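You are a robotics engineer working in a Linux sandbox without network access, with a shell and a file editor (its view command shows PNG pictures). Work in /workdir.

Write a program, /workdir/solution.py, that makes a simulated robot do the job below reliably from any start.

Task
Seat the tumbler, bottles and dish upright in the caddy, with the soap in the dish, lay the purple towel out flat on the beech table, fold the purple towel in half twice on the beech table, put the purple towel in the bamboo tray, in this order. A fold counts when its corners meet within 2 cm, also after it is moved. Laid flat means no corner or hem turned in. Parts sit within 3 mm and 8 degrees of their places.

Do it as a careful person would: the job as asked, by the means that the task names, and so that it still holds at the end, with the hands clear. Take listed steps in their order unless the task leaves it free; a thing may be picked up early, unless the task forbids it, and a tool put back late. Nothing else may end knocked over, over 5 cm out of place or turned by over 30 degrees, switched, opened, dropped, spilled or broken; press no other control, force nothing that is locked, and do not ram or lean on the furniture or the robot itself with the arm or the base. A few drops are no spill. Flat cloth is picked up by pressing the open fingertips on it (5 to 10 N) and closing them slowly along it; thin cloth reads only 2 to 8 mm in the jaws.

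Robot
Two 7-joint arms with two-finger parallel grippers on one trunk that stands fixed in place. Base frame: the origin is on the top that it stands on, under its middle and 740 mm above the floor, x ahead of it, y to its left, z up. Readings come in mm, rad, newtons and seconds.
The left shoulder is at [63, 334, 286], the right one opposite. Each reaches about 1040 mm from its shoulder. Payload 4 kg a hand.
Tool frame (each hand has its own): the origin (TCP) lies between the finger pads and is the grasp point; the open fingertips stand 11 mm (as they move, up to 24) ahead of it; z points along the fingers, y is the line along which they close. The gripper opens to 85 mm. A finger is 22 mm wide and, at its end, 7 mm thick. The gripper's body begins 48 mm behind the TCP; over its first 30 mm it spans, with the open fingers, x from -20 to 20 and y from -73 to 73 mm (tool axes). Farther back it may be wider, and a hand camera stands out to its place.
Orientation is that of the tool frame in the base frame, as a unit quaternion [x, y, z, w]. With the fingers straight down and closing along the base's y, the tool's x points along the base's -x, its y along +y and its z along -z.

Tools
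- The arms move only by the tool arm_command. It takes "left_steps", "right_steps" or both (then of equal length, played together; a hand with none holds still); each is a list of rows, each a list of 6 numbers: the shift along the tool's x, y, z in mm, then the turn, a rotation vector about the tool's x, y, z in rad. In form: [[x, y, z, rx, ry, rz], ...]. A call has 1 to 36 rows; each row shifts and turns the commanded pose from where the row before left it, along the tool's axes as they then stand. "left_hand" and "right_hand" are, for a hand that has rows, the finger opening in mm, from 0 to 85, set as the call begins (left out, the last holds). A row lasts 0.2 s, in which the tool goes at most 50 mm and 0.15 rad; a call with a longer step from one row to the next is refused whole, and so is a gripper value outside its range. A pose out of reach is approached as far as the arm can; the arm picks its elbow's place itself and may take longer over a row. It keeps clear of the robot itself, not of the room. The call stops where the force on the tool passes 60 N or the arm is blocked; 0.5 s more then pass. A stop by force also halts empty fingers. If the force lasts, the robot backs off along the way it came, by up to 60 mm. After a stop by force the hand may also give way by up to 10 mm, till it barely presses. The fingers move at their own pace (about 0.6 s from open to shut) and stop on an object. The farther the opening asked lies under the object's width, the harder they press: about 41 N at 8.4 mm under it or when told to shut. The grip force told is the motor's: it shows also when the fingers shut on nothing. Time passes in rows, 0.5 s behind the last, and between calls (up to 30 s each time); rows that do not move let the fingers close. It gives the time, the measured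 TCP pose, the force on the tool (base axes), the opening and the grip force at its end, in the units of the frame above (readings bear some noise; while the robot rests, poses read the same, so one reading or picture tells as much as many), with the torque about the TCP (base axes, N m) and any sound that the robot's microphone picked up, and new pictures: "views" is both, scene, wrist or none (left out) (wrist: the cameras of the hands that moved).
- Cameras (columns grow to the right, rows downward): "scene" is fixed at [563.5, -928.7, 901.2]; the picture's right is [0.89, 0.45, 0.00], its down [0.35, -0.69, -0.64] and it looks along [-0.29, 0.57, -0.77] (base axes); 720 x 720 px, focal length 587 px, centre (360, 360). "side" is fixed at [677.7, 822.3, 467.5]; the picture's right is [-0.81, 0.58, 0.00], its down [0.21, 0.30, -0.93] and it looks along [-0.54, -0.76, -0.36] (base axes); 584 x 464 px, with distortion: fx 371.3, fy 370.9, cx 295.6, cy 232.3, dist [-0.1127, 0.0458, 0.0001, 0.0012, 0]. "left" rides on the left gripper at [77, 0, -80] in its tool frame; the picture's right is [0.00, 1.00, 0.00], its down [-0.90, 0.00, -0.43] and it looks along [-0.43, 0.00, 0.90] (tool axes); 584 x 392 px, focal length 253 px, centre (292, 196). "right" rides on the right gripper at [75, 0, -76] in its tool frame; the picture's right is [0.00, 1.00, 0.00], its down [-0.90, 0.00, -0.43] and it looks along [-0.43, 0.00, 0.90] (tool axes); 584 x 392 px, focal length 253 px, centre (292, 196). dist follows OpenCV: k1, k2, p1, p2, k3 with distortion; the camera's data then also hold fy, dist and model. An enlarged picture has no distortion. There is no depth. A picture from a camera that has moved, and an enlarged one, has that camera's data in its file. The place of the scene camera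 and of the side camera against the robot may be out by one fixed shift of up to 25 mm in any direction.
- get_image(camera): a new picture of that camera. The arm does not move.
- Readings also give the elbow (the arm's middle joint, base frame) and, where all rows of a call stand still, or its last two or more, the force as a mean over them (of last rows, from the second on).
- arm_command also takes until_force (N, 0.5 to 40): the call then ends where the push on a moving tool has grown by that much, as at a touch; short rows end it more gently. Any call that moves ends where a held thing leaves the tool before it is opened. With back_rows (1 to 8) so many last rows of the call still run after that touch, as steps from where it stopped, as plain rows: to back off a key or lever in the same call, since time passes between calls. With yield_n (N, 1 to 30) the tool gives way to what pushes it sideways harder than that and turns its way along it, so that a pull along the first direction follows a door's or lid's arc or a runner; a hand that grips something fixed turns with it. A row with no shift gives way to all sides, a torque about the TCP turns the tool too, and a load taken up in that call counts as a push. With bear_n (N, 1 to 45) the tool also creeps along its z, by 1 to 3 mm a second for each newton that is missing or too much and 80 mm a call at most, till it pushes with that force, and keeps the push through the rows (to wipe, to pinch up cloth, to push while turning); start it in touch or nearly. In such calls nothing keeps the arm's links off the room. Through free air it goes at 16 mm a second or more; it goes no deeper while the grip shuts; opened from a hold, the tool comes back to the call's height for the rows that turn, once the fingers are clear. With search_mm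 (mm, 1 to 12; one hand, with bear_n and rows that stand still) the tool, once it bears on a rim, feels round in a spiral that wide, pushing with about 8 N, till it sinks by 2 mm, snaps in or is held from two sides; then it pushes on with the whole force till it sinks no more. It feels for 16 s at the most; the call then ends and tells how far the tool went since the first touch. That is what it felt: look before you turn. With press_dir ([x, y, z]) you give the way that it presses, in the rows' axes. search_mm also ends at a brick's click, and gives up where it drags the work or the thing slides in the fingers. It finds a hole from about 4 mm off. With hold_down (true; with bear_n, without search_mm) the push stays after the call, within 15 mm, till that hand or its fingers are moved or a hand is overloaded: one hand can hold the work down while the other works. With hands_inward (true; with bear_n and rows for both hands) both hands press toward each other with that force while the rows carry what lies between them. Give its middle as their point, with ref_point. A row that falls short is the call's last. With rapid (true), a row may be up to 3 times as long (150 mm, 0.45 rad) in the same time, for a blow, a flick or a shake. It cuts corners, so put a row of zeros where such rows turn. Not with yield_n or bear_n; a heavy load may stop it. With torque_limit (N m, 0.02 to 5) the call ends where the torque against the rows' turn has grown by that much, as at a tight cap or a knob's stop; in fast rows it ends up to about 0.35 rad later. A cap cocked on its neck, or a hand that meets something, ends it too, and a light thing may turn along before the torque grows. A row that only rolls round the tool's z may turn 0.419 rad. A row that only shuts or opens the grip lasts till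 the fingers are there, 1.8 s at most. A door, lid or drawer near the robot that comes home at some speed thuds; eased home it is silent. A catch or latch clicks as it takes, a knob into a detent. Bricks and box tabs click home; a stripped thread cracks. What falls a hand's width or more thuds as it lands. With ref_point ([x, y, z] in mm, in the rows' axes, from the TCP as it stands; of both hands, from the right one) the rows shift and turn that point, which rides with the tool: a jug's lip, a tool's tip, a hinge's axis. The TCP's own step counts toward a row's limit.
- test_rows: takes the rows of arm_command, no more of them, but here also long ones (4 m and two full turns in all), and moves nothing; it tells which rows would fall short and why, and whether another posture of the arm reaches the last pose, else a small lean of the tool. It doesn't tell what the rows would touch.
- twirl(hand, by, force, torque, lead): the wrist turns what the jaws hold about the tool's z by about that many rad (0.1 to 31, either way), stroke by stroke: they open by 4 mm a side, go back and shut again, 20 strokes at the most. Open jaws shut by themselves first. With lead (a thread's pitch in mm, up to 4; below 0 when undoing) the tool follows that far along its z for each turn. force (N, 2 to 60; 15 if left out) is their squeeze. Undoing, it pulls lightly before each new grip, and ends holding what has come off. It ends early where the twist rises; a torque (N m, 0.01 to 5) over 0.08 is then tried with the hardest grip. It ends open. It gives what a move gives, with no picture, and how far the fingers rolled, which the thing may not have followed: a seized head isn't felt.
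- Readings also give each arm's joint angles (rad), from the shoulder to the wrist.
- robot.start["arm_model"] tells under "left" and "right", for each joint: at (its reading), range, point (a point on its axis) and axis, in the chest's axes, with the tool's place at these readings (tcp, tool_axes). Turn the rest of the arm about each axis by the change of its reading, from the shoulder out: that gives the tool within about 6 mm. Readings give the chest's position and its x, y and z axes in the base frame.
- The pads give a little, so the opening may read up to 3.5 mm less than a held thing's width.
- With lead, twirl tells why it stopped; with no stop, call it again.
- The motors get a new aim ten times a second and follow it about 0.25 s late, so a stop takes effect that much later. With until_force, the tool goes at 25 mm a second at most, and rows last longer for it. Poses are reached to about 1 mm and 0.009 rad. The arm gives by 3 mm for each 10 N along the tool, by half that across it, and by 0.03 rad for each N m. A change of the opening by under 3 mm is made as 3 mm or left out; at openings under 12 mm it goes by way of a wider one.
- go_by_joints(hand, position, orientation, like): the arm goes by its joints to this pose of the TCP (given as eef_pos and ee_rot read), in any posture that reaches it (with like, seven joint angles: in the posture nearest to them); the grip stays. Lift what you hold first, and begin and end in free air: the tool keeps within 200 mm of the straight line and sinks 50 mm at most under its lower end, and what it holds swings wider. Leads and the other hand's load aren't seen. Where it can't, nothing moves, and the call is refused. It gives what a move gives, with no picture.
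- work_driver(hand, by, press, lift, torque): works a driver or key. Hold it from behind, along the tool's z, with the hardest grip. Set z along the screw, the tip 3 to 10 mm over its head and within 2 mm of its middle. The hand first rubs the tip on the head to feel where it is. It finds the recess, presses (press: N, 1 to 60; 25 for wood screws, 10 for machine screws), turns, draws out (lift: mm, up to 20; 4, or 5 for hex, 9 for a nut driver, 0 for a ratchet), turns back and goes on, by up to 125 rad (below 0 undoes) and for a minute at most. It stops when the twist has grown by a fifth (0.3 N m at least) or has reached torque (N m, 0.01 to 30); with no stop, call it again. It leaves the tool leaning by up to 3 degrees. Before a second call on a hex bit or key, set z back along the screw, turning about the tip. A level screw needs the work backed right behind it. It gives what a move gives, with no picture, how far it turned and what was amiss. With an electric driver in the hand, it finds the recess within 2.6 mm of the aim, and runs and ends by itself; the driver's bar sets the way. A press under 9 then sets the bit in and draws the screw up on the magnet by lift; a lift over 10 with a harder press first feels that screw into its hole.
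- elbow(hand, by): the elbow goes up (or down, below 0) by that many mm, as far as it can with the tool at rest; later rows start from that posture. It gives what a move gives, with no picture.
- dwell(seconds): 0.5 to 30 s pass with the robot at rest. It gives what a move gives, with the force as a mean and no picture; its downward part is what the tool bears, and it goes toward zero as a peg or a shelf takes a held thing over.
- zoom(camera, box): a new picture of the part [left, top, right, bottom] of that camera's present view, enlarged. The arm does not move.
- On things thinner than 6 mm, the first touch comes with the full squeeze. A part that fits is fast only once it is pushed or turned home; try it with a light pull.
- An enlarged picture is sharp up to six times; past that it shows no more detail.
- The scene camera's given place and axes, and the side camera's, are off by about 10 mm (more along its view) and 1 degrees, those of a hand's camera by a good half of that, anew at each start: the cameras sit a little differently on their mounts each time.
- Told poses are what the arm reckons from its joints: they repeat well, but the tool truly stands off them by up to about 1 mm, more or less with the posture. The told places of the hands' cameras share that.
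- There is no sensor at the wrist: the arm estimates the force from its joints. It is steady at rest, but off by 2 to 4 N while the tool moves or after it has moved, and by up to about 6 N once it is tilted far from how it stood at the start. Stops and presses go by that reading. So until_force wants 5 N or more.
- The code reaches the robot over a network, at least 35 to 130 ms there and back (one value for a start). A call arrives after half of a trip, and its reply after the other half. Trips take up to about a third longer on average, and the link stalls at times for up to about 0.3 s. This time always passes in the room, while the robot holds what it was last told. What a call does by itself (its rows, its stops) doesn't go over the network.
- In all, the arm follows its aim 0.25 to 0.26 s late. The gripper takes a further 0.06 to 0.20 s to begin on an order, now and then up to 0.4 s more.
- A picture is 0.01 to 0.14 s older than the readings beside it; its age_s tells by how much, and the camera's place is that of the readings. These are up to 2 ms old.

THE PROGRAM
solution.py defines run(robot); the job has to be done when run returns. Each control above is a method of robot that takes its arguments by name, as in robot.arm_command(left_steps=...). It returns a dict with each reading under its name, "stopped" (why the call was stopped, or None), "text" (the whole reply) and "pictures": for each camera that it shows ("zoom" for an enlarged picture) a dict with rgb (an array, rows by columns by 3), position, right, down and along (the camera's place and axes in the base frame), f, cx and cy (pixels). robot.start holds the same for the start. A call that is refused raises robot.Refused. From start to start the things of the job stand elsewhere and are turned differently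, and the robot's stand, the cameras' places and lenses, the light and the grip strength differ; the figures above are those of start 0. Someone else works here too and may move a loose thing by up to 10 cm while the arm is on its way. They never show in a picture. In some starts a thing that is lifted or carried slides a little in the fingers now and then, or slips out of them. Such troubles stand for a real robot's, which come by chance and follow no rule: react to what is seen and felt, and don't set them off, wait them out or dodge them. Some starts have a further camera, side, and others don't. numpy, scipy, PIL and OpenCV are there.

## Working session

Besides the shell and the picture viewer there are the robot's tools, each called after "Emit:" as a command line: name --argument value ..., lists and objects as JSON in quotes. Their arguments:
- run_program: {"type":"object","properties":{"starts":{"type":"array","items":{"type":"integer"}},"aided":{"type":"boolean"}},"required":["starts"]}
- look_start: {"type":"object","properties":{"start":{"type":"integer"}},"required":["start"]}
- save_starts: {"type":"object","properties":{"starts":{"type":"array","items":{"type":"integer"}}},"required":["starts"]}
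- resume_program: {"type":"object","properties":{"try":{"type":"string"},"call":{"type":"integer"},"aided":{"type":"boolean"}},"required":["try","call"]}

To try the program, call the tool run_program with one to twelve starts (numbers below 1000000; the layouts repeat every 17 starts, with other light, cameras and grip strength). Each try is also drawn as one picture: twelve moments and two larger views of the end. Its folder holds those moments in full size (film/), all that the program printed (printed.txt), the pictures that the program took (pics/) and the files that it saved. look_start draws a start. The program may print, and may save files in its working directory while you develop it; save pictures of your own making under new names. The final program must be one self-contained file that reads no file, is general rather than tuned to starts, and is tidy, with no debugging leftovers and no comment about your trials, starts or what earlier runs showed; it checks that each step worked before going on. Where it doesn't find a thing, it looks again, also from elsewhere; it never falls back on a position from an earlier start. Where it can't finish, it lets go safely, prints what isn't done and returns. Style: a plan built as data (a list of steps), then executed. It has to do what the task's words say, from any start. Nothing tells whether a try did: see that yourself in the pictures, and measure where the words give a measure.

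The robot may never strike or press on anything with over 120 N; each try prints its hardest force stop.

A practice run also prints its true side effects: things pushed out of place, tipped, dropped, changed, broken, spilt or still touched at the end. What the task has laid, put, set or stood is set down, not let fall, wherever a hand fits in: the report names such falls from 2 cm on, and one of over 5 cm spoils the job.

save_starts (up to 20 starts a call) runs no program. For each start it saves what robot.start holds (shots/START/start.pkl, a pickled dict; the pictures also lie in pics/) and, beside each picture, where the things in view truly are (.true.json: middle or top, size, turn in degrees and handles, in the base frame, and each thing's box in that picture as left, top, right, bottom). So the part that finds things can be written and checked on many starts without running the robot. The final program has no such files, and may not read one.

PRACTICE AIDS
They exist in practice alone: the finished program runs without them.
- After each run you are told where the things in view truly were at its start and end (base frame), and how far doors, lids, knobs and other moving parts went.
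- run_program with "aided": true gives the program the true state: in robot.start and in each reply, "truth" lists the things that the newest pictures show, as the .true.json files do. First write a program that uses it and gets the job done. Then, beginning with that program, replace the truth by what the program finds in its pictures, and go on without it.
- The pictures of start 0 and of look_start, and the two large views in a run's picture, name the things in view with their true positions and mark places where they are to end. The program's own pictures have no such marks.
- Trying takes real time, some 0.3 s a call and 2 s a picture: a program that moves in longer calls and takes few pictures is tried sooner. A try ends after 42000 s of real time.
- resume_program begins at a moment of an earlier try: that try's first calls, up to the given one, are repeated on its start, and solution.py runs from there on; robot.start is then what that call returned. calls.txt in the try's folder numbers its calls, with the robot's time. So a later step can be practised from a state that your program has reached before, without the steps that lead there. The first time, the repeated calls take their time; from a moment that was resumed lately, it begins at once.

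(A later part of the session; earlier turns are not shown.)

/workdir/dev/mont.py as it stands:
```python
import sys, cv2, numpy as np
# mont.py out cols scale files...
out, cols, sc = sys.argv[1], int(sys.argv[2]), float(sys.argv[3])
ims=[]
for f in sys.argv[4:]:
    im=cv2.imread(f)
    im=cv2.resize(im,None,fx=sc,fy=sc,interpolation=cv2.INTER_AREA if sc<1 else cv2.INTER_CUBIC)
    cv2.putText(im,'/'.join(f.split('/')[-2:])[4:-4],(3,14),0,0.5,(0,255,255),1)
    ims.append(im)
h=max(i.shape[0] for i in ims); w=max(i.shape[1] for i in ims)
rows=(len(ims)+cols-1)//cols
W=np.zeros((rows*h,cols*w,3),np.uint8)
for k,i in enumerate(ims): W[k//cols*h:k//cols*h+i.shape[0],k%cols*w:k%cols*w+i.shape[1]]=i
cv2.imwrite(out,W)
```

```bash
cd /workdir; cat dev/p2_caddy.py
```

```text
# ---------------------------------------------------------------- filling the caddy

COUNTS = ((TUMBLER, 1), (BOTTLE, 3), (DISH, 1), (SOAP, 1))
GRIP_HEIGHT = {TUMBLER.name: 52., BOTTLE.name: 42., DISH.name: 8.5, SOAP.name: 14.}     # of the fingertips over the foot
SEAT_DEPTH = {TUMBLER.name: 18., BOTTLE.name: 20., DISH.name: 10., SOAP.name: 13.}
SEAT_DOUBT = (3, 3, 5, 2, 2, 3)
FINGER_ROOM, SQUEEZE, LOOK_HEIGHT = 16., 6., 215.
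# Angles between the tool and a part's axis, the best first, by whether the part lies before and after it is moved.
PITCHES = {(False, False): (0, 12, 22, 30, 38), (True, False): (45, 54, 63, 72), (True, True): (90, 78, 102, 66, 114, 54, 126, 45, 135)}
SURVEY_SPOTS = [[(250, -395), (450, -395), (450, -585), (250, -585)],
                [(120, -600), (330, -680), (520, -500), (330, -450), (250, -200), (450, -200)]]

# A way to move a part: the tool's poses where it takes it and where it sets it down, and how high it carries it.
Transfer = namedtuple('Transfer', 'cost part seat pick place height')


def fingers(opening):
    """Each finger as balls, in the tool's frame."""
    tip, half = finger_reach(opening), opening / 2
    return [np.vstack([*[balls((x, side * (half + 5), tip - 5), (x, side * (half + 8), -15), 5.5) for x in (-5.5, 5.5)],
                       balls((0, side * (half + 15), -20), (0, side * (32 + half / 2), -55), 14)]) for side in (-1, 1)]


def is_round(kind):
    return kind.size[0] == kind.size[1]


def grip_on(part, spin, pitch):
    """The tool's pose for holding a part across its width, spun about the part's axis and pitched away from it."""
    axes, width = turn((0, 0, spin)) @ turn((0, pitch, 0)) @ TOOL_DOWN, part.kind.size[1]
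    if part.tilt > 50:
        tip = 0.62 * part.kind.size[2] * UP + (12 - 11 * abs(axes[2, 2])) * axes[:, 2]
    else:
        tip = (GRIP_HEIGHT[part.kind.name] + 11 * abs(axes[2, 0])) * UP + 8 * is_round(part.kind) * axes[:, 2] * (1, 1, 0)
    return tip - finger_reach(width) * axes[:, 2], axes


def tool_at(thing, grip):
    return pose_of(thing.place(grip[0]), thing.axes @ grip[1])


def held_by(pose, part, first):
    """Where a part is that the tool took in its first pose and has brought to this one."""
    return part.moved(pose.position - first.position, pose.axes @ first.axes.T, first.position)


def offset(pose, shift):
    return pose._replace(position=pose.position + shift)


def way_out(part):
    return UP if part.tilt > 50 else part.axes[:, 2]


def misfit(part, seat):
    """The turn that sets a part as its seat wants it."""
    upright = Rotation.align_vectors([seat.axes[:, 2]], [part.axes[:, 2]])[0].as_matrix()
    twist = 0 if is_round(part.kind) else wrap(2 * bearing(upright @ part.axes[:, 0] @ seat.axes)) / 2
    return turn(-twist * seat.axes[:, 2]) @ upright


def sits_in(part, seat):
    error = (part.middle - seat.middle) @ seat.axes
    angle = np.degrees(Rotation.from_matrix(misfit(part, seat)).magnitude())
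    return part.kind is seat.kind and length(error[:2]) < 2.6 and abs(error[2]) < 4 and angle < 7


class CaddyWork:
    """Finds the caddy and its parts with the right hand's camera, and seats the parts with that hand."""

    def __init__(self, arms):
        self.arms, self.caddy, self.parts, self.views = arms, None, [], []
        self.touched = False    # whether any part has been taken up yet
        self.way_back = None    # where the part in the jaws was taken
        self.outermost = 0.     # the y up to which there is known to be table

    # ---- looking

    def look_at(self, points, heights=(LOOK_HEIGHT, LOOK_HEIGHT)):
        """Enlarged views of some points from either side."""
        arms, middle, views = self.arms, points.mean(axis=0)[:2], []
        facing = heading(RIGHT, middle)
        aside = 125 * direction(facing + 90) * np.sign((arms.position(RIGHT)[:2] - middle) @ direction(facing + 90))
        for side, height in zip((1, -1), heights):
            spot = middle + side * aside + max(0, 220 - length(middle - SHOULDER[RIGHT][:2])) * direction(facing)
            inward = SHOULDER[RIGHT][:2] - spot
            self.go(arms.reachable(RIGHT, (*spot, height), facing + 180, lean=max(0, 320 - length(inward)) / 5 * unit(inward)))
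            views.append(arms.view(RIGHT, points))
        return views

    def go(self, pose, opening=None):
        """Moves the hand to a pose, over all that stands on the table."""
        path = []
        if self.arms.position(RIGHT)[2] > LOOK_HEIGHT - 10 and not self.way_back:
            self.arms.straighten(RIGHT)
        for low in (p for p in (self.arms.pose(RIGHT), pose) if p.position[2] < LOOK_HEIGHT - 30):
            highs = [Pose(np.r_[low.position[:2], LOOK_HEIGHT - 15], low.yaw, share * low.lean) for share in (1, 0.75, 0.5, 0.25)]
            path.append(next((p for p in highs if reach_margin(RIGHT, p.position, p.axes) > -12), highs[0]))
        if opening is None and not self.way_back:
            opening = WIDE_OPEN
        self.arms.move({RIGHT: path + [pose]}, rest=1, openings={RIGHT: opening} if opening else None)

    def wide_views(self, spots):
        views = []
        for spot in sorted([spots, spots[::-1]], key=lambda s: length(s[0] - self.arms.position(RIGHT)[:2]))[0]:
            self.go(self.arms.reachable(RIGHT, (*spot, 340), 90))
            views.append(self.arms.view(RIGHT))
        return views

    def survey(self):
        """Finds the caddy, the parts that sit in it and the loose parts anew."""
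        found, share = [], 0
        for spots in SURVEY_SPOTS:
            self.views = self.wide_views(spots)
            found += find_parts(self.views, (0, 18, 34) if self.touched else (0,))
            for view in self.views:
                view.hide(part.showing for part in found + [p for p in self.parts if p.sunk > 0])
            caddies = [fit(self.caddy, self.views, (4, 4, 1, 1, 1, 2)), (self.caddy, share)] if self.caddy else []
            self.caddy, share = max(caddies + [find_rims(CADDY, self.views)], key=lambda pair: pair[1])
            self.parts = self.pick_out(found, self.in_seats() if self.touched and share > 0.3 else [])
            self.outermost = min([self.outermost] + [part.middle[1] for part in self.parts])
            NOTE('survey', self.caddy, share, *self.parts)
            if share > 0.3 and len(self.parts) == 6:
                break
        if share < 0.3:
            self.caddy = None
            raise Trouble('the caddy was not found')

    def in_seats(self):
        """The parts that a close look shows in or on their seats."""
        views = self.look_at(self.caddy.place((0, 0, 55) + CUBE * (145, 37, 50)), (260, 260))
        fits = [fit(seat, views, SEAT_DOUBT) for seat in self.seats()]
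        NOTE('seats', *[x for pair in fits for x in pair])
        return [part for part, share in fits if share > 0.45]

    @staticmethod
    def pick_out(found, known):
        """As many parts of each kind as there are to be, the known ones first, none of them twice."""
        parts = list(known)
        for part in found:
            if not any(p.kind is part.kind and length(p.middle - part.middle) < 28 for p in parts):
                parts.append(part)
        return [part for kind, count in COUNTS for part in [p for p in parts if p.kind is kind][:count]]

    def measure_up(self):
        """Surveys the table, then refines the caddy's place and the camera's mount together from near and far."""
        self.survey()
        views = list(self.views)
        for middle in (-60, 60):
            views += self.look_at(self.caddy.place((middle, 0, 25) + CUBE * (85, 37, 0)), (165, 250))
        for spin in (-80, 80):
            views.append(self.close_view(spin))
        for view in views:
            view.hide(part.showing for part in self.parts)
        self.caddy, share = fit(self.caddy, views, (5, 5, 4, 4, 2, 2, 3, 3, 3, 0.4, 0.4, 0.3), reaches=(5, 3, 2, 2))
        if share < 0.4:
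            raise Trouble('the caddy is not where it was seen')
        self.arms.lenses[RIGHT].refit(views[0].fix)

    def close_view(self, spin):
        spot = max((self.caddy.place((x, 0, 0))[:2] for x in (-60, 60)), key=lambda p: length(p - SHOULDER[RIGHT][:2]))
        yaw = heading(RIGHT, spot) + 180 + spin
        self.go(self.arms.reachable(RIGHT, (*(spot + 30 * direction(yaw)), 150), yaw))
        return self.arms.view(RIGHT, self.caddy.points)

    def refit_caddy(self, views, doubt):
        """Returns whether the views show the caddy near its known place."""
        for view in views:
            view.hide(part.showing for part in self.parts)
        caddy, share = fit(self.caddy, views, doubt)
        NOTE('caddy', caddy, share)
        if share > 0.4:
            self.caddy = caddy
        return share > 0.4

    def refit_part(self, part, views):
        fitted, share = fit(part, views) if part.sunk < 0 else fit(part, views, SEAT_DOUBT)
        if fitted.tilt < 3.5 and part.sunk < 0:
            level = Rotation.align_vectors([UP], [fitted.axes[:, 2]])[0].as_matrix()
            fitted, share = fit(fitted.moved(0, level, fitted.middle), views, (3, 3, 3, 0, 0, 3), reaches=(3, 2))
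        NOTE('part', fitted, share)
        if share < 0.4:
            raise Trouble(f'the {part.kind.name} is not where it was')
        self.parts = [fitted if p is part else p for p in self.parts]
        return fitted

    # ---- what goes where

    def seats(self):
        """Each part's place, as that part standing in it."""
        spots = [(TUMBLER, BIG_RING), *[(BOTTLE, at) for at in SMALL_RINGS], (DISH, DISH_SEAT)]
        seats = [Thing(kind, self.caddy.place((*at, PLATE)), self.caddy.axes, SEAT_DEPTH[kind.name] + 3) for kind, at in spots]
        dish = next((part for part in self.parts if sits_in(part, seats[-1])), seats[-1])
        slack = (dish.middle - seats[-1].middle) @ self.caddy.axes
        return seats + [Thing(SOAP, seats[-1].place((*slack[:2], DISH_FLOOR)), self.caddy.axes, SEAT_DEPTH[SOAP.name] + 3)]

    def loose(self):
        """The parts that are not in a seat, in the order that lets a hand lean over seats that are still empty."""
        seats = self.seats()
        nearness = [length(self.caddy.place((*at, 0))[:2] - SHOULDER[RIGHT][:2]) for at in (BIG_RING, DISH_SEAT)]
        order = ['tumbler', 'bottle', 'dish', 'soap'] if nearness[0] < nearness[1] else ['dish', 'soap', 'bottle', 'tumbler']
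        return sorted((part for part in self.parts if not any(sits_in(part, seat) for seat in seats)),
                      key=lambda p: (self.caddy.distance(p.position) > 6, order.index(p.kind.name), p.tilt < 50, -p.position[1]))

    def seated(self):
        return len(self.parts) - len(self.loose())

    def free_seats(self, part):
        if part.kind is SOAP and not any(sits_in(p, self.seats()[-2]) for p in self.parts):
            return []
        return [seat for seat in self.seats() if seat.kind is part.kind
                and not any(p is not part and p.kind is part.kind and seat.distance(p.middle) < 5 for p in self.parts)]

    def resting_places(self, part):
        """Where a part could be stood, or a lying one laid another way round: the most open spots that are level."""
        others, size = [p for p in self.parts if p is not part] + [self.caddy], part.kind.size
        spots = [np.array([x, y, 0.]) for x in range(300, 481, 45) for y in np.arange(self.outermost, -400, 35)]
        for spot in sorted(spots, key=lambda s: -min(p.distance(s + 20 * UP) for p in others))[:6]:
            shades = np.median([sample(view.tinted(BRIGHTNESS), view.pixel(spot + ring(size[0] + 30, 3)))
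                                for view in self.views], axis=0)
            if np.ptp(shades) < 0.5:
                yield Thing(part.kind, spot, turn((0, 0, heading(RIGHT, spot))))
            for yaw in range(0, 360, 45) if part.tilt > 50 else ():
                axes = turn((0, 0, yaw)) @ turn((0, 90, 0))
                yield Thing(part.kind, spot + size[1] / 2 * UP - size[2] / 2 * axes[:, 2], axes)

    # ---- planning

    def room(self, pose, opening, things, load=None):
        """How far the hand, and any load, stay off some things and the table in a pose; below zero if it cannot be had."""
        axes, (elbow, wrist) = pose.axes, elbow_and_wrist(RIGHT, pose.position, pose.axes)
        if (reach_margin(RIGHT, pose.position, axes) < -12 or unit(wrist - elbow) @ axes[:, 2] > 0.95
                or max(abs(last_joint(RIGHT, pose)), abs(wrist_twist(RIGHT, pose.position, pose.yaw))) > 160):
            return -1.
        shape = np.vstack([*fingers(opening), HAND_BODY])
        shape[:, :3] = pose.position + shape[:, :3] @ axes.T
        gaps = [gap(shape, self.arms.obstacles) - 5, np.min((shape[:, 2] - shape[:, 3])[-len(HAND_BODY):]) - 10]
        shape = np.vstack([shape, balls(wrist, elbow, 46)] + ([np.pad(load.points[::4], ((0, 0), (0, 1)))] if load else []))
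        return min(gaps + [np.min(thing.distance(shape[:, :3]) - shape[:, 3]) for thing in things])

    def holds(self, part, pitch, thing, others):
        """The best tool poses, each with its cost, in which the open hand holds a part that rests as `thing` does."""
        beside = [p for p in others + [self.caddy] if p.kind not in (CADDY, DISH) or p.distance(thing.position) > 6]
        found = []
        for spin in range(0, 360, 15 if is_round(part.kind) and thing.tilt < 50 else 180):
            pose, room = tool_at(thing, grip_on(part, spin, pitch)), 12.
            for rise in (0, 25, 60):
                if room > 0:
                    room = min(room, self.room(offset(pose, rise * way_out(thing)), part.kind.size[1] + FINGER_ROOM, beside))
            if room > 1.5:
                found.append((60 / room + abs(last_joint(RIGHT, pose)) / 20, pose))
        return sorted(found, key=lambda pair: pair[0])[:3]

    @staticmethod
    def carrying(transfer):
        """The tool's poses as it carries a part from over where it was to over its seat."""
        ends = [offset(pose, (transfer.height - (thing.points if is_round(thing.kind) else thing.position)[..., 2].min()) * way_out(thing))
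                for pose, thing in ((transfer.pick, transfer.part), (transfer.place, transfer.seat))]
        return between(RIGHT, *ends, 12)

    def plan(self, part, seats, others):
        """The best way to bring a part into one of the seats past the other parts, or None."""
        if not seats:
            return None
        transfers = []
        pitches = PITCHES[part.tilt > 50, all(seat.tilt > 50 for seat in seats)]
        for pitch in dict.fromkeys(size * sign for size in pitches for sign in (1, -1)):
            awkward = abs(abs(pitch) - pitches[0]) / 3
            if any(transfer.cost < 10 + awkward for transfer in transfers):
                break
            picks = self.holds(part, pitch, part, others)
            for seat in seats if picks else ():
                transfers += [Transfer(cost + more + awkward, part, seat, pick, place, None)
                              for (cost, pick), (more, place) in product(picks, self.holds(part, pitch, seat, others))]
        for transfer, height in product(sorted(transfers, key=lambda t: t.cost), (62, 90, 120, 170)):
            transfer = transfer._replace(height=height)
            if all(self.room(pose, part.kind.size[1], others + [self.caddy], held_by(pose, part, transfer.pick)) > 8
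                   for pose in self.carrying(transfer)[1:-1]):
                return transfer
        return None

    def detour(self, part, seats, others):
        """A way to set a part down so that it can be seated from there, or at least stood up."""
        places = list(self.resting_places(part))
        for goals in (seats, [p for p in places if p.tilt < 50 < part.tilt][:1]):
            ways = []
            for place in places:
                there = goals and self.plan(part, [place], others)
                onward = there and self.plan(place, goals, others)
                if onward:
                    ways.append(there._replace(cost=there.cost + 2 * onward.cost))
                    if ways[-1].cost < 65:
                        break
            if ways:
                return min(ways, key=lambda way: way.cost)
        return None

    def next_move(self, part, first):
        """How to move a part on, so that the first in the order can be seated: a transfer and what carries it out."""
        seats, others = self.free_seats(part), [p for p in self.parts if p is not part]
        if part is not first:
            standing = first._replace(axes=np.eye(3))
            seats = [seat for seat in seats if any(self.holds(standing, pitch, goal, others + [seat])
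                                                   for goal in self.free_seats(first) for pitch in (0, 22, -22, 30, -30))]
        transfer = self.plan(part, seats, others)
        if transfer:
            return transfer, self.insert
        if seats:
            return self.detour(part, seats, others), self.set_down
        return self.plan(part, [p for p in self.resting_places(part) if (p.tilt > 50) == (part.tilt > 50)], others), self.set_down

    # ---- moving a part

    def seat_next(self):
        """Seats the next part; if the hand cannot get at that one, it moves it or a neighbour first."""
        count = self.seated()
        for _ in range(5):
            waiting = [part for part in self.loose() if self.free_seats(part)]
            if not waiting:
                raise Trouble('no loose part was found')
            first = waiting[0]
            for known in sorted(self.loose(), key=lambda p: length(p.middle - waiting[0].middle)):
                part = self.refit_part(known, self.look_at(known.middle + 55 * CUBE))
                first = part if known is first else first
                if self.seated() > count:
                    return
                transfer, finish = self.next_move(part, first)
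                NOTE('plan', transfer)
                if transfer:
                    finish(transfer, self.pick(transfer))
                    break
            else:
                raise Trouble(f'the hand finds no way to move the {first.kind.name}')
            if self.seated() > count:
                return
        raise Trouble('no further part went into a seat')

    def pick(self, transfer):
        """Takes hold of the part if it is still there. Returns where it is in the tool's frame."""
        arms, part, pick = self.arms, transfer.part, transfer.pick
        width, out = part.kind.size[1], way_out(part)
        self.go(offset(pick, 55 * out), width + FINGER_ROOM)
        seen, share = fit(part, [self.hand_view(part.middle + 50 * CUBE)], (4, 4, 4, 2, 2, 3))
        NOTE('above', seen, share)
        if share < 0.35 or length(seen.middle - part.middle) > 5:
            raise Trouble(f'the {part.kind.name} has been moved')
        arms.move({RIGHT: [offset(pick, 12 * out), pick]}, step=5, until_force=9)
        if length(arms.position(RIGHT) - pick.position) > 7:
            raise Trouble(f'the fingers met something beside the {part.kind.name}')
        arms.grip({RIGHT: width - SQUEEZE})
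        NOTE('grip', arms.opening(RIGHT), arms.state['right_grip_force'])
        self.parts = [p for p in self.parts if p is not part]
        self.way_back, self.touched = arms.pose(RIGHT), True
        self.check_grip(part.kind)
        held = part.moved(-arms.position(RIGHT), arms.axes(RIGHT).T, arms.position(RIGHT))
        return held._replace(position=held.position - (0, held.middle[1], 0), sunk=-1.)

    def check_grip(self, kind):
        if abs(self.arms.opening(RIGHT) - kind.size[1]) > 5 or self.arms.state['right_grip_force'] < 5:
            raise Trouble(f'the {kind.name} is not in the jaws')

    def hand_view(self, points):
        arms = self.arms
        view = arms.view(RIGHT, points)
        view.hide(arms.position(RIGHT) + (finger[:, None, :3] + finger[:, None, 3:] * CUBE).reshape(-1, 3) @ arms.axes(RIGHT).T
                  for finger in fingers(arms.opening(RIGHT)))
        return view

    def set_down(self, transfer, held):
        """Sets the held part down on the table."""
        arms, kind = self.arms, held.kind
        arms.move({RIGHT: self.carrying(transfer) + [offset(transfer.place, 25 * UP)]}, step=30, rest=1)
        self.check_grip(kind)
        arms.move({RIGHT: [offset(transfer.place, rise * UP) for rise in (23, -5)]}, step=2, until_force=6)
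        self.parts.append(transfer.seat._replace(position=transfer.seat.position + arms.position(RIGHT) - transfer.place.position))
        self.let_go(kind.size[1] + FINGER_ROOM)

    def insert(self, transfer, held):
        """Lines the held part up with its seat by sight, and lowers it in."""
        arms, kind = self.arms, held.kind
        index = int(np.argmin([length(seat.middle - transfer.seat.middle) + 99 * (seat.kind is not kind) for seat in self.seats()]))
        depth = SEAT_DEPTH[kind.name]
        hover = offset(transfer.place, (depth + 16) * way_out(transfer.seat))
        arms.move({RIGHT: self.carrying(transfer) + [hover]}, step=30, rest=1)
        self.check_grip(kind)
        view = self.hand_view(self.caddy.points)
        view.hide([held.moved(arms.position(RIGHT), arms.axes(RIGHT), np.zeros(3)).points])
        if not self.refit_caddy([view], (2, 2, 0.5, 0.5, 0.3, 1)):
            raise Trouble('the caddy is not where it was')
        seat, part = self.seats()[index], held.moved(arms.position(RIGHT), arms.axes(RIGHT), np.zeros(3))
        rotation, up = misfit(part, seat), seat.axes[:, 2]
        goal = pose_of(seat.position + rotation @ (arms.position(RIGHT) - part.position), rotation @ arms.axes(RIGHT))
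        goal = SPOIL(goal, up)
        arms.move({RIGHT: offset(goal, (depth + 8) * up)}, step=5, swing=4, rest=1)
        NOTE('entry', (arms.position(RIGHT) - goal.position) @ seat.axes, held.moved(arms.position(RIGHT), arms.axes(RIGHT), np.zeros(3)))
        arms.move({RIGHT: [offset(goal, rise * up) for rise in (depth + 5, 0)]}, step=2, until_force=6)
        NOTE('short', (arms.position(RIGHT) - goal.position) @ seat.axes)
        if (arms.position(RIGHT) - goal.position) @ up > 0.45 * depth:
            reply = arms.call('arm_command', right_steps=[[0.] * 6], bear_n=8, search_mm=6, press_dir=(-up @ arms.axes(RIGHT)).tolist())
            NOTE('searched', (arms.position(RIGHT) - goal.position) @ seat.axes, reply['text'][:330].replace('\n', ' '))
            if is_round(kind) and (arms.position(RIGHT) - goal.position) @ up > 0.5 * depth:
                arms.move({RIGHT: offset(goal, (depth + 16) * up)}, step=15)
                raise Trouble(f'the {kind.name} does not go into its seat')
        self.let_go(kind.size[1] + FINGER_ROOM - 4, up)
        self.parts.append(seat)
        views = self.look_at(seat.position + 80 * CUBE * (1, 1, 0.5) + 40 * UP)
        self.refit_part(seat, views)
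        self.refit_caddy(views, (4, 4, 1, 1, 0.5, 2))

    def let_go(self, opening, up=UP):
        arms = self.arms
        arms.grip({RIGHT: opening})
        self.way_back = None
        arms.move({RIGHT: [offset(arms.pose(RIGHT), rise * up) for rise in (20, 60)]}, step=20)

    def recover(self):
        """Puts anything in the jaws back where it was taken, and surveys the table again."""
        arms, back = self.arms, self.way_back
        if back and arms.state['right_grip_force'] > 5:
            if length(arms.position(RIGHT) - back.position) > 10:
                self.go(offset(back, 35 * UP))
                arms.move({RIGHT: back}, step=3, until_force=7)
        if back:
            self.let_go(min(arms.opening(RIGHT) + FINGER_ROOM + SQUEEZE, WIDE_OPEN))
        arms.move({RIGHT: offset(arms.pose(RIGHT), max(0, 160 - arms.position(RIGHT)[2]) * UP)})
        self.survey()


def NOTE(*a): pass
def SPOIL(goal, up): return goal
```

```bash
cd /workdir; cat dev/x14.py dev/dbg.py dev/cl.sh; sh dev/cl.sh 015 1 100 | head -150
```

```text
KINDS = {'caddy': CADDY, 'tumbler': TUMBLER, 'bottle': BOTTLE, 'dish': DISH, 'soap': SOAP}
ARMS = []
def show(a):
    if isinstance(a, Thing):
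        T = [t for t in ARMS[0].state.get('truth') or [] if t['name'].split()[-1] == a.kind.name and 'centre' in t]
        s = f"{a.kind.name[:4]}{a.middle.round().astype(int).tolist()}t{a.tilt:.1f}".replace(' ', '')
        if T:
            t = min(T, key=lambda t: length(t['centre'] - a.middle)); e = a.middle - t['centre']
            s += f"/{t['tilt']} e({e[0]:.1f},{e[1]:.1f},{e[2]:.1f})"
            if a.kind.size[0] != a.kind.size[1]: s += f"y{wrap(2 * (bearing(a.axes[:, 1]) - t['yaw'])) / 2:.1f}"
        return s
    if isinstance(a, Transfer): return f"{a.part.kind.name} c{a.cost:.0f} to {a.seat.middle.round()} t{a.seat.tilt:.0f} lean {length(a.pick.lean):.0f}/{length(a.place.lean):.0f} yaw {a.pick.yaw:.0f}/{a.place.yaw:.0f} h{a.height}"
    return str(a.round(1)) if isinstance(a, np.ndarray) else f'{a:.2f}' if isinstance(a, float) else str(a)
def NOTE(*a): log('   #', *[show(x) for x in a])
N = [0]
def SPOIL(goal, up):
    N[0] += 1
    if (N[0] + ODD[0]) % 2 or N[0] > 6: return goal
    d = 4 * unit(np.cross(goal.axes[:, 1], up)) * (1 if N[0] % 4 < 2 else -1); log('   # SPOIL', d); return offset(goal, d)
ODD = [0]
def run(robot):
    ODD[0] = int(robot.start['truth'][1]['centre'][0]) % 2
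    arms = Arms(robot); SHOW_TOWEL[0] = False; ARMS[:] = [arms]; work = CaddyWork(arms); troubles = []
    try:
        for h in HANDS: arms.straighten(h)
        arms.calibrate({RIGHT: np.array([350, -480, 380.]), LEFT: np.array([380, 60, 380.])}); log('FIX', {h: l.fix.round(2).tolist() for h, l in arms.lenses.items()})
        arms.move({LEFT: arms.reachable(LEFT, (400, 300, 330), 180)})
        work.measure_up(); log('FIX', arms.lenses[RIGHT].fix.round(2).tolist()); NOTE('measured', work.caddy)
        while work.seated() < 6 and len(troubles) < 4:
            try: work.seat_next(); log('SEATED', work.seated())
            except Trouble as t:
                troubles.append(f'{COUNT[0]}:{t}'); log('TROUBLE', t); work.recover()
        work.go(arms.reachable(RIGHT, (330, -520, 300), 90))
        print('seated', work.seated(), 't', round(arms.state['time']), troubles)
    except Exception as t:
        log('FAIL', traceback.format_exc()); print('failed', str(t)[:80], troubles)

# ======== development overlay
import sys, time, pickle, traceback
np.set_printoptions(precision=1, suppress=True, linewidth=200)
LOG = open('log.txt', 'w'); T0 = time.time(); COUNT = [0]
def log(*a): print(*a, file=LOG, flush=True)
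def truth(arms, name): return [t for t in arms.state.get('truth') or [] if name in t['name']]
def own(arms):
    t = [t for t in truth(arms, 'towel') if 'own_corners' in t]
    return (np.array(t[0]['own_corners']).astype(int).tolist(), t[0]['lies_open']) if t else ''
def callers():
    f = sys._getframe(2); out = []
    while f and f.f_code.co_name != 'run':
        if f.f_code.co_name not in ('move', 'call', 'grip', 'view', 'carry', '<dictcomp>', '<listcomp>', '<lambda>'): out.append(f.f_code.co_name)
        f = f.f_back
    return out[::-1]
_call = Arms.call
def call(self, name, **k):
    r = _call(self, name, **k); COUNT[0] += 1; who = callers(); self.tag = f"{COUNT[0]:03d}_" + '_'.join(who[-2:])
    if name in ('get_image', 'zoom'):
        p = list(r['pictures'].values())[0]
        pickle.dump(dict(p, camera=k['camera'], fix={h: l.fix for h, l in self.lenses.items()}, colour=self.table_colour, truth=r.get('truth'), last={k: v for k, v in self.state.items() if k not in ('pictures', 'arm_model')}), open(self.tag + '.pkl', 'wb'))
        cv2.imwrite(self.tag + '.png', p['rgb'][:, :, ::-1]); log(self.tag, 'PIC', k['camera'])
    else:
        hs = [h for h in HANDS if h + '_steps' in k or k.get('hand') == h]
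        log(self.tag, f"t{r['time']:.0f}", *[f"{h[0].upper()}{self.position(h).round().astype(int).tolist()}w{self.opening(h):.1f}F{length(self.force(h)):.0f}" for h in hs],
            str(own(self)).replace(' ', '') if SHOW_TOWEL[0] else '', ('STOP ' + r['stopped'][:90]) if r.get('stopped') else '', r.get('sound') or '')
    return r
Arms.call = call
SHOW_TOWEL = [True]
def box(c, s, yaw): return np.array(c[:2]) + np.array([[i * s[0] / 2, j * s[1] / 2] for i in (-1, 1) for j in (-1, 1)]) @ turn([0, 0, yaw])[:2, :2].T
def true_lane(arms):
    c, r = truth(arms, 'caddy')[0], truth(arms, 'tray')[0]
    return box(c['centre'], c['size'], c['yaw'])[:, 1].max(), box(r['top'], (200, 300), r['yaw'])[:, 1].min(), r
# compact caddy log: run start
grep -E '# (plan|SPOIL|entry|short|searched|part|seats)|TROUBLE|SEATED|straighten|raise_elbow' runs/$1_start$2/log.txt | sed 's/^ *# //; s/ lean / l/; s/ yaw.*//; s/\[ */[/g; s/  */ /g' | cut -c1-${3:-110} | awk '/^(plan|TROUBLE)/{printf "\n"} {printf "%s | ", $0}'; echo
part dish[471,-516,15]t0.0/0 e(-0.4,-0.5,-0.4)y-0.2 0.99 | 
plan dish c18 to [179. -373. 26.] t0 l22/22 | SPOIL [-3.9 0.7 0. ] | entry [0.2 0.1 17.7] dish[176,-372,44]t0.2/3 e(-0.8,-0.0,3.7)y0.2 | short [0.8 -0.5 7.2] | searched [-2.7 -1.6 1.1] time: 98.0 left_eef_pos: [399.6, 300.6, 329.9] left_ee_rot: [1.0, 0.0, 0.00 | part dish[173,-374,27]t0.2/0 e(-0.6,-0.1,-0.3)y-0.0 0.99 | SEATED 1 | part soap[378,-491,21]t0.0/0 e(-0.0,-0.8,0.7)y-0.1 0.93 | 
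plan None | part bott[387,-548,46]t0.0/0 e(-0.6,0.1,-0.6) 0.62 | 
plan bottle c14 to [245. -371. 58.] t0 l12/12 | entry [0.7 -0.5 27.9] bott[245,-371,86]t0.3/0 e(-0.6,0.0,-0.5) | short [0.2 -0.1 0.6] | part bott[245,-371,59]t0.3/0 e(-1.0,-0.2,-0.3) 0.54 | SEATED 2 | part soap[378,-491,20]t0.0/0 e(0.0,-1.0,0.4)y-0.1 0.99 | 
plan soap c85 to [173. -374. 35.] t0 l30/30 | SPOIL [3.9 -0.7 0. ] | entry [0.3 -0.5 21. ] soap[177,-375,56]t0.3/2 e(-0.7,-0.4,4.2)y-0.1 | short [-0.3 0.3 6.2] | searched [5. 1.5 5.3] time: 174.3 left_eef_pos: [399.6, 300.7, 329.8] left_ee_rot: [1.0, 0.0, 0.002, | part soap[181,-375,36]t0.6/0 e(-0.8,-0.7,-0.9)y-0.4 0.90 | part dish[176,-373,25]t1.7/0 e(-3.2,-1.8,-2.5)y4.0 0.48 | 
plan None | part soap[181,-374,36]t0.7/0 e(-0.6,-0.5,-0.9)y-0.5 0.90 | 
plan soap c20 to [345. -632. 14.] t0 l21/22 | part bott[248,-376,58]t1.0/0 e(-0.7,-0.2,-0.6) 0.56 | 
plan bottle c14 to [317. -396. 58.] t0 l13/12 | entry [0.2 -0.3 28. ] bott[318,-397,86]t0.3/1 e(-0.9,-0.0,-0.1) | short [0.4 0.2 18. ] | searched [7.5 1.3 1.1] time: 244.2 left_eef_pos: [399.6, 300.7, 329.8] left_ee_rot: [1.0, 0.0, 0.002 | part bott[324,-397,58]t1.4/0 e(-1.5,-0.2,-0.6) 0.63 | part dish[184,-381,27]t1.0/0 e(-0.6,-0.5,-0.2)y-0.3 0.84 | 
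plan None | part bott[301,-490,47]t0.0/0 e(-1.1,-0.3,-0.1) 0.70 | 
plan bottle c10 to [480. -457. 41.] t0 l0/0 | 
TROUBLE stopped in row 5 (right hand): the held thing left the tool; the commanded pose is now the m | seats tumb[379,-426,61]t0.1/8 e(153.7,172.8,13.7) 0.00 bott[255,-379,59]t1.0/0 e(-71.2,18.1,-0.2) 0. | seats tumb[379,-426,61]t0.1/8 e(153.7,172.8,13.7) 0.00 bott[255,-378,59]t1.1/0 e(-71.3,18.6,-0.1) 0. | part soap[345,-631,14]t0.0/0 e(-1.4,-0.4,-0.4)y0.3 0.98 | 
plan None | part tumb[224,-599,47]t7.8/8 e(-0.7,-0.3,0.2) 0.81 | 
plan None | part bott[497,-631,15]t89.9/90 e(-0.6,-0.5,-0.3) 0.63 | 
plan bottle c13 to [480. -632. 15.] t90 l1/0 | part soap[345,-631,13]t0.0/0 e(-1.4,-0.3,-0.6)y0.3 0.99 | 
plan None | part tumb[224,-599,47]t7.7/8 e(-0.6,-0.2,-0.1) 0.80 | 
plan None | part bott[481,-633,33]t99.9/90 e(-5.4,-7.4,17.9) 0.35 | 
TROUBLE the bottle is not where it was | seats tumb[379,-426,61]t0.2/8 e(153.8,172.7,13.7) 0.00 bott[254,-378,58]t0.6/0 e(-72.2,18.7,-0.9) 0. | part soap[345,-631,13]t0.0/0 e(-1.4,-0.4,-0.7)y0.3 0.99 | 
plan None | part bott[364,-532,21]t89.7/90 e(-0.9,-0.7,-0.2) 0.64 | 
plan bottle c13 to [390. -562. 15.] t90 l7/0 | part soap[345,-631,14]t0.0/0 e(-1.2,-0.4,-0.4)y0.3 0.99 | 
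plan None | part bott[390,-564,21]t90.5/90 e(-0.8,-0.6,-0.2) 0.62 | 
plan bottle c11 to [390. -562. 15.] t90 l1/0 | part soap[345,-631,13]t0.0/0 e(-1.2,-0.3,-0.6)y0.4 1.00 | 
plan None | part bott[390,-562,21]t90.1/90 e(-0.4,-0.7,-0.1) 0.66 | 
plan bottle c11 to [390. -562. 15.] t90 l3/0 | part soap[345,-631,13]t0.0/0 e(-1.1,-0.3,-0.6)y0.4 0.98 | 
plan None | part bott[385,-567,21]t90.6/90 e(-1.0,-0.0,-0.5) 0.69 | 
plan bottle c12 to [390. -562. 15.] t90 l7/0 | part soap[344,-631,13]t0.0/0 e(-1.5,-0.2,-0.7)y0.3 0.98 | 
plan None | part bott[393,-559,21]t90.0/90 e(-0.8,-0.7,0.1) 0.69 | 
plan bottle c11 to [390. -562. 15.] t90 l2/0 | 
TROUBLE no further part went into a seat | seats tumb[379,-426,61]t0.2/8 e(153.8,172.7,13.9) 0.00 bott[254,-378,58]t1.0/0 e(-72.3,18.5,-0.8) 0. | part soap[345,-631,14]t0.0/0 e(-1.3,-0.2,-0.2)y0.3 0.98 | 
plan None | part bott[392,-560,21]t90.2/90 e(-0.3,-0.9,-0.0) 0.68 | 
plan bottle c11 to [390. -562. 15.] t90 l8/0 | part soap[345,-631,14]t0.0/0 e(-1.2,-0.3,-0.2)y0.3 0.95 | 
plan None | part bott[389,-562,20]t90.2/90 e(-0.8,-0.9,-0.5) 0.65 | 
plan bottle c11 to [390. -562. 15.] t90 l8/0 | part soap[345,-631,13]t0.0/0 e(-1.4,-0.1,-0.9)y0.4 0.98 | 
plan None | part bott[389,-564,21]t90.4/90 e(-0.5,-0.2,0.0) 0.69 | 
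plan bottle c12 to [390. -562. 15.] t90 l11/0 | part soap[345,-631,14]t0.0/0 e(-1.3,-0.2,-0.3)y0.3 0.97 | 
plan None | part bott[390,-561,21]t90.1/90 e(0.1,-0.9,0.1) 0.69 | 
plan bottle c12 to [390. -562. 15.] t90 l13/0 | part soap[345,-631,14]t0.0/0 e(-1.3,-0.4,-0.3)y0.4 0.98 | 
plan None | part bott[389,-564,21]t90.5/90 e(-0.8,-0.4,-0.2) 0.68 | 
plan bottle c12 to [390. -562. 15.] t90 l13/0 | 
TROUBLE no further part went into a seat | seats tumb[379,-426,61]t0.2/8 e(153.7,172.7,14.1) 0.00 bott[254,-379,58]t1.1/0 e(-71.9,18.4,-0.6) 0. | 
```

```bash
cd /workdir; grep -n "left the tool" -B12 -A3 runs/015_start1/log.txt | cut -c1-230 | head -40; echo; sh dev/cl.sh 015 3 70 | head -40; ls runs/015_start1 | grep -v -E "pkl|png" ; cat runs/015_start1/printed.txt | tail -20 | cut -c1-400
```

```text
190-133_look_at_go t257 R[232, -594, 215]w85.2F2   
191-134_seat_next_look_at PIC right
192-135_look_at_go t260 R[369, -387, 215]w85.2F4   
193-136_seat_next_look_at PIC right
194-   # part bott[301,-490,47]t0.0/0 e(-1.1,-0.3,-0.1) 0.70
195-   # plan bottle c10 to [ 480. -457.   41.] t0 lean 0/0 yaw 151/163 h62
196-137_pick_go t262 R[301, -490, 126]w46.4F1   
197-138_pick_hand_view PIC right
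198-   # above bott[301,-490,46]t0.1/0 e(-1.2,0.1,-1.0) 0.67
199-139_seat_next_pick t265 R[301, -490, 72]w46.4F1   
200-140_seat_next_pick t266 R[301, -490, 72]w29.5F1   
201-   # grip 29.50 23.40
202:141_seat_next_set_down t268 R[332, -484, 127]w22.8F3  STOP stopped in row 5 (right hand): the held thing left the tool; the commanded pose is now the 
203:TROUBLE stopped in row 5 (right hand): the held thing left the tool; the commanded pose is now the measured one
204-142_recover_let_go t268 R[333, -484, 127]w44.9F2   
205-143_recover_let_go t270 R[332, -484, 188]w44.9F2   
206-144_recover t270 R[332, -484, 187]w44.9F1   

014_raise_elbow t29 L[401, 299, 329]w85.2F1  | part tumb[242,-520,50]t0.0/0 e(-0.6,-0.1,-0.2) 0.81 | 
plan tumbler c18 to [223. -335. 61.] t0 l22/22 | SPOIL [-4. 0.6 -0. ] | entry [-0.6 0.5 25.8] tumb[219,-335,87]t0.4/1 e(1.4,-0.1,0.6) | short [-0.6 -0.8 17.2] | searched [-1.6 -3.9 0. ] time: 88.0 left_eef_pos: [401.1, 299.4, 329.3 | part tumb[221,-331,60]t3.5/4 e(0.9,0.4,0.6) 0.89 | SEATED 1 | part bott[244,-630,15]t89.7/90 e(-0.0,-0.5,0.1) 0.71 | 
plan bottle c41 to [480. -490. 41.] t0 l36/54 | part bott[480,-490,47]t0.0/0 e(-0.4,-0.9,-0.0) 0.65 | 
plan bottle c10 to [336. -397. 58.] t2 l0/2 | entry [0.1 0.3 27.9] bott[336,-396,86]t2.0/1 e(-0.7,-0.1,-0.5) | short [-0.8 0.4 1.2] | part bott[336,-394,61]t3.3/4 e(0.3,-0.4,-0.2) 0.66 | SEATED 2 | part bott[313,-526,47]t0.0/0 e(-0.5,0.0,-0.4) 0.73 | 
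plan bottle c12 to [315. -353. 57.] t3 l0/3 | SPOIL [3.2 -2.4 0.1] | entry [-1. -0.7 27.9] bott[319,-353,85]t3.5/3 e(0.5,-0.3,-0.6) | short [-0.2 0.1 19.9] | searched [4.6 -0.6 -0.2] time: 172.9 left_eef_pos: [401.2, 299.5, 329. | part bott[315,-352,58]t3.3/4 e(0.1,-0.5,-0.4) 0.57 | SEATED 3 | part bott[322,-599,41]t0.0/0 e(-0.3,-0.8,-0.2) 0.77 | 
plan bottle c15 to [271. -369. 58.] t4 l12/14 | 
TROUBLE stopped in row 4 (right hand): the held thing left the tool; t | seats tumb[219,-333,60]t5.2/4 e(-1.8,-1.6,1.3) 0.80 bott[337,-395,61]t | part tumb[221,-331,60]t4.2/4 e(0.1,-0.3,0.6) 0.88 | SEATED 3 | 132_go_raise_elbow t227 R[421, -556, 215]w85.2F2  | part bott[326,-638,15]t90.0/90 e(-0.2,-0.4,-0.1) 0.71 | 
plan bottle c29 to [270. -369. 58.] t4 l45/41 | entry [-0.5 0.9 28.5] bott[270,-368,87]t3.8/4 e(-0.2,1.0,0.7) | short [0.5 0.2 1.9] | part bott[270,-369,59]t3.8/4 e(-0.4,-0.4,-0.2) 0.62 | SEATED 4 | part dish[413,-575,15]t0.0/0 e(-0.2,-0.7,-0.1)y-0.3 0.98 | 
plan dish c15 to [407. -409. 28.] t4 l0/4 | SPOIL [-3.7 1.5 -0.1] | entry [-0.7 0.1 18. ] dish[403,-407,46]t3.5/4 e(0.5,-0.1,5.0)y-0.0 | short [-0.7 -0.2 12.3] | searched [-4.6 0.1 6.1] time: 300.1 left_eef_pos: [401.2, 299.5, 329.4 | part dish[406,-409,31]t4.9/7 e(-0.4,-1.0,-0.5)y0.1 0.92 | part tumb[222,-336,62]t1.1/0 e(0.1,-0.7,0.1) 0.84 | 
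plan tumbler c18 to [222. -338. 58.] t3 l21/22 | entry [0.2 -0.6 25.9] tumb[221,-333,84]t3.0/3 e(0.8,-0.2,-0.2) | short [-0.9 -1. 17.1] | searched [-0.2 -2.2 1.6] time: 330.6 left_eef_pos: [401.2, 299.5, 329. | part tumb[222,-333,60]t4.1/4 e(0.5,0.0,0.5) 0.89 | part dish[406,-407,34]t6.0/7 e(0.5,-1.0,0.0)y-0.2 0.86 | 
plan dish c12 to [407. -407. 26.] t3 l6/3 | entry [-0.5 0. 18. ] dish[408,-407,44]t3.2/2 e(0.3,0.0,1.4)y-0.1 | short [-0.4 0.9 3.3] | part dish[408,-408,30]t4.0/4 e(0.6,-0.7,-0.4)y0.4 0.89 | SEATED 5 | part soap[529,-598,14]t0.0/2 e(-0.3,-0.1,-0.7)y-0.2 0.97 | 
plan soap c13 to [408. -407. 38.] t3 l0/3 | entry [0.5 0.2 20.2] soap[407,-406,58]t3.1/1 e(-1.0,-0.0,-0.2)y-0.4 | short [-0.4 -0.5 0.3] | part soap[408,-407,36]t3.1/0 e(-0.5,-0.2,-0.7)y0.6 0.98 | part tumb[222,-337,62]t1.2/0 e(0.9,0.2,0.1) 0.83 | 
plan tumbler c18 to [222. -338. 58.] t3 l21/22 | entry [0.6 -0.2 26. ] tumb[220,-334,84]t2.8/3 e(1.2,-0.4,0.3) | short [-0.9 -0.5 16.5] | searched [-4.3 -3.3 1.5] time: 425.0 left_eef_pos: [401.1, 299.6, 329. | part tumb[221,-338,62]t1.1/0 e(-0.0,-0.7,-0.2) 0.83 | part bott[314,-358,59]t1.6/0 e(-0.6,-1.0,-0.3) 0.52 | 
plan bottle c19 to [314. -357. 57.] t2 l2/2 | entry [0.2 -0.1 28.2] bott[314,-356,85]t2.8/1 e(0.1,-0.8,-1.2) | short [-0.4 -0.4 1.6] | part bott[314,-358,59]t1.3/0 e(0.1,-0.7,-0.1) 0.57 | part bott[269,-375,59]t1.9/0 e(-0.0,-1.0,-0.2) 0.55 | 
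plan bottle c16 to [270. -374. 58.] t2 l12/13 | entry [-0.1 -0.1 27.9] bott[271,-372,86]t2.5/1 e(-0.4,0.1,-0.1) | short [-0.1 -0.2 1.1] | part bott[269,-375,59]t1.6/0 e(-0.5,-0.8,-0.3) 0.54 | part bott[336,-401,59]t1.8/0 e(-0.7,-1.1,-0.3) 0.63 | 
plan bottle c13 to [337. -400. 57.] t2 l2/2 | entry [-0.6 -1. 27.7] bott[338,-398,85]t1.9/0 e(0.2,-0.1,-0.8) | short [-0.1 0.8 0.9] | part bott[336,-402,59]t1.3/0 e(-0.0,-0.6,0.2) 0.69 | 
TROUBLE no further part went into a seat | 306_go_raise_elbow t519 R[250, -395, 340]w85.2F2  | 310_go_straighten t536 R[298, -501, 259]w85.2F2  | seats tumb[219,-340,63]t2.2/0 e(-1.2,-2.2,0.8) 0.84 bott[336,-402,59]t | 
calls.txt
film
log.txt
pics
printed.txt
solution.py
seated 2 t 686 ['141:stopped in row 5 (right hand): the held thing left the tool; the commanded pose is now the measured one', '204:the bottle is not where it was', '297:no further part went into a seat', '390:no further part went into a seat']
```

```bash
cd /workdir; ls runs/015_start1/film | head -20; ls runs/015_start1/*.png | sed -n 95,112p; sed -n 1,3p runs/015_start1/calls.txt | cut -c1-300
```

```text
00_0s.png
01_33s.png
02_66s.png
03_105s.png
04_134s.png
05_184s.png
06_217s.png
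07_291s.png
08_363s.png
09_457s.png
10_565s.png
11_686s.png
runs/015_start1/239_seat_next_look_at.png
runs/015_start1/241_seat_next_look_at.png
runs/015_start1/243_pick_hand_view.png
runs/015_start1/251_seat_next_look_at.png
runs/015_start1/253_seat_next_look_at.png
runs/015_start1/255_seat_next_look_at.png
runs/015_start1/257_seat_next_look_at.png
runs/015_start1/259_pick_hand_view.png
runs/015_start1/267_seat_next_look_at.png
runs/015_start1/269_seat_next_look_at.png
runs/015_start1/271_seat_next_look_at.png
runs/015_start1/273_seat_next_look_at.png
runs/015_start1/275_pick_hand_view.png
runs/015_start1/283_seat_next_look_at.png
runs/015_start1/285_seat_next_look_at.png
runs/015_start1/287_seat_next_look_at.png
runs/015_start1/289_seat_next_look_at.png
runs/015_start1/291_pick_hand_view.png
1 7.0 s arm_command
2 7.1 s get_image
3 7.2 s get_image
```

```bash
cd /workdir; python3 dev/mont.py /tmp/m.png 2 0.8 runs/015_start1/film/06_217s.png runs/015_start1/film/07_291s.png runs/015_start1/film/08_363s.png runs/015_start1/film/11_686s.png
```

```text
(no output)
```

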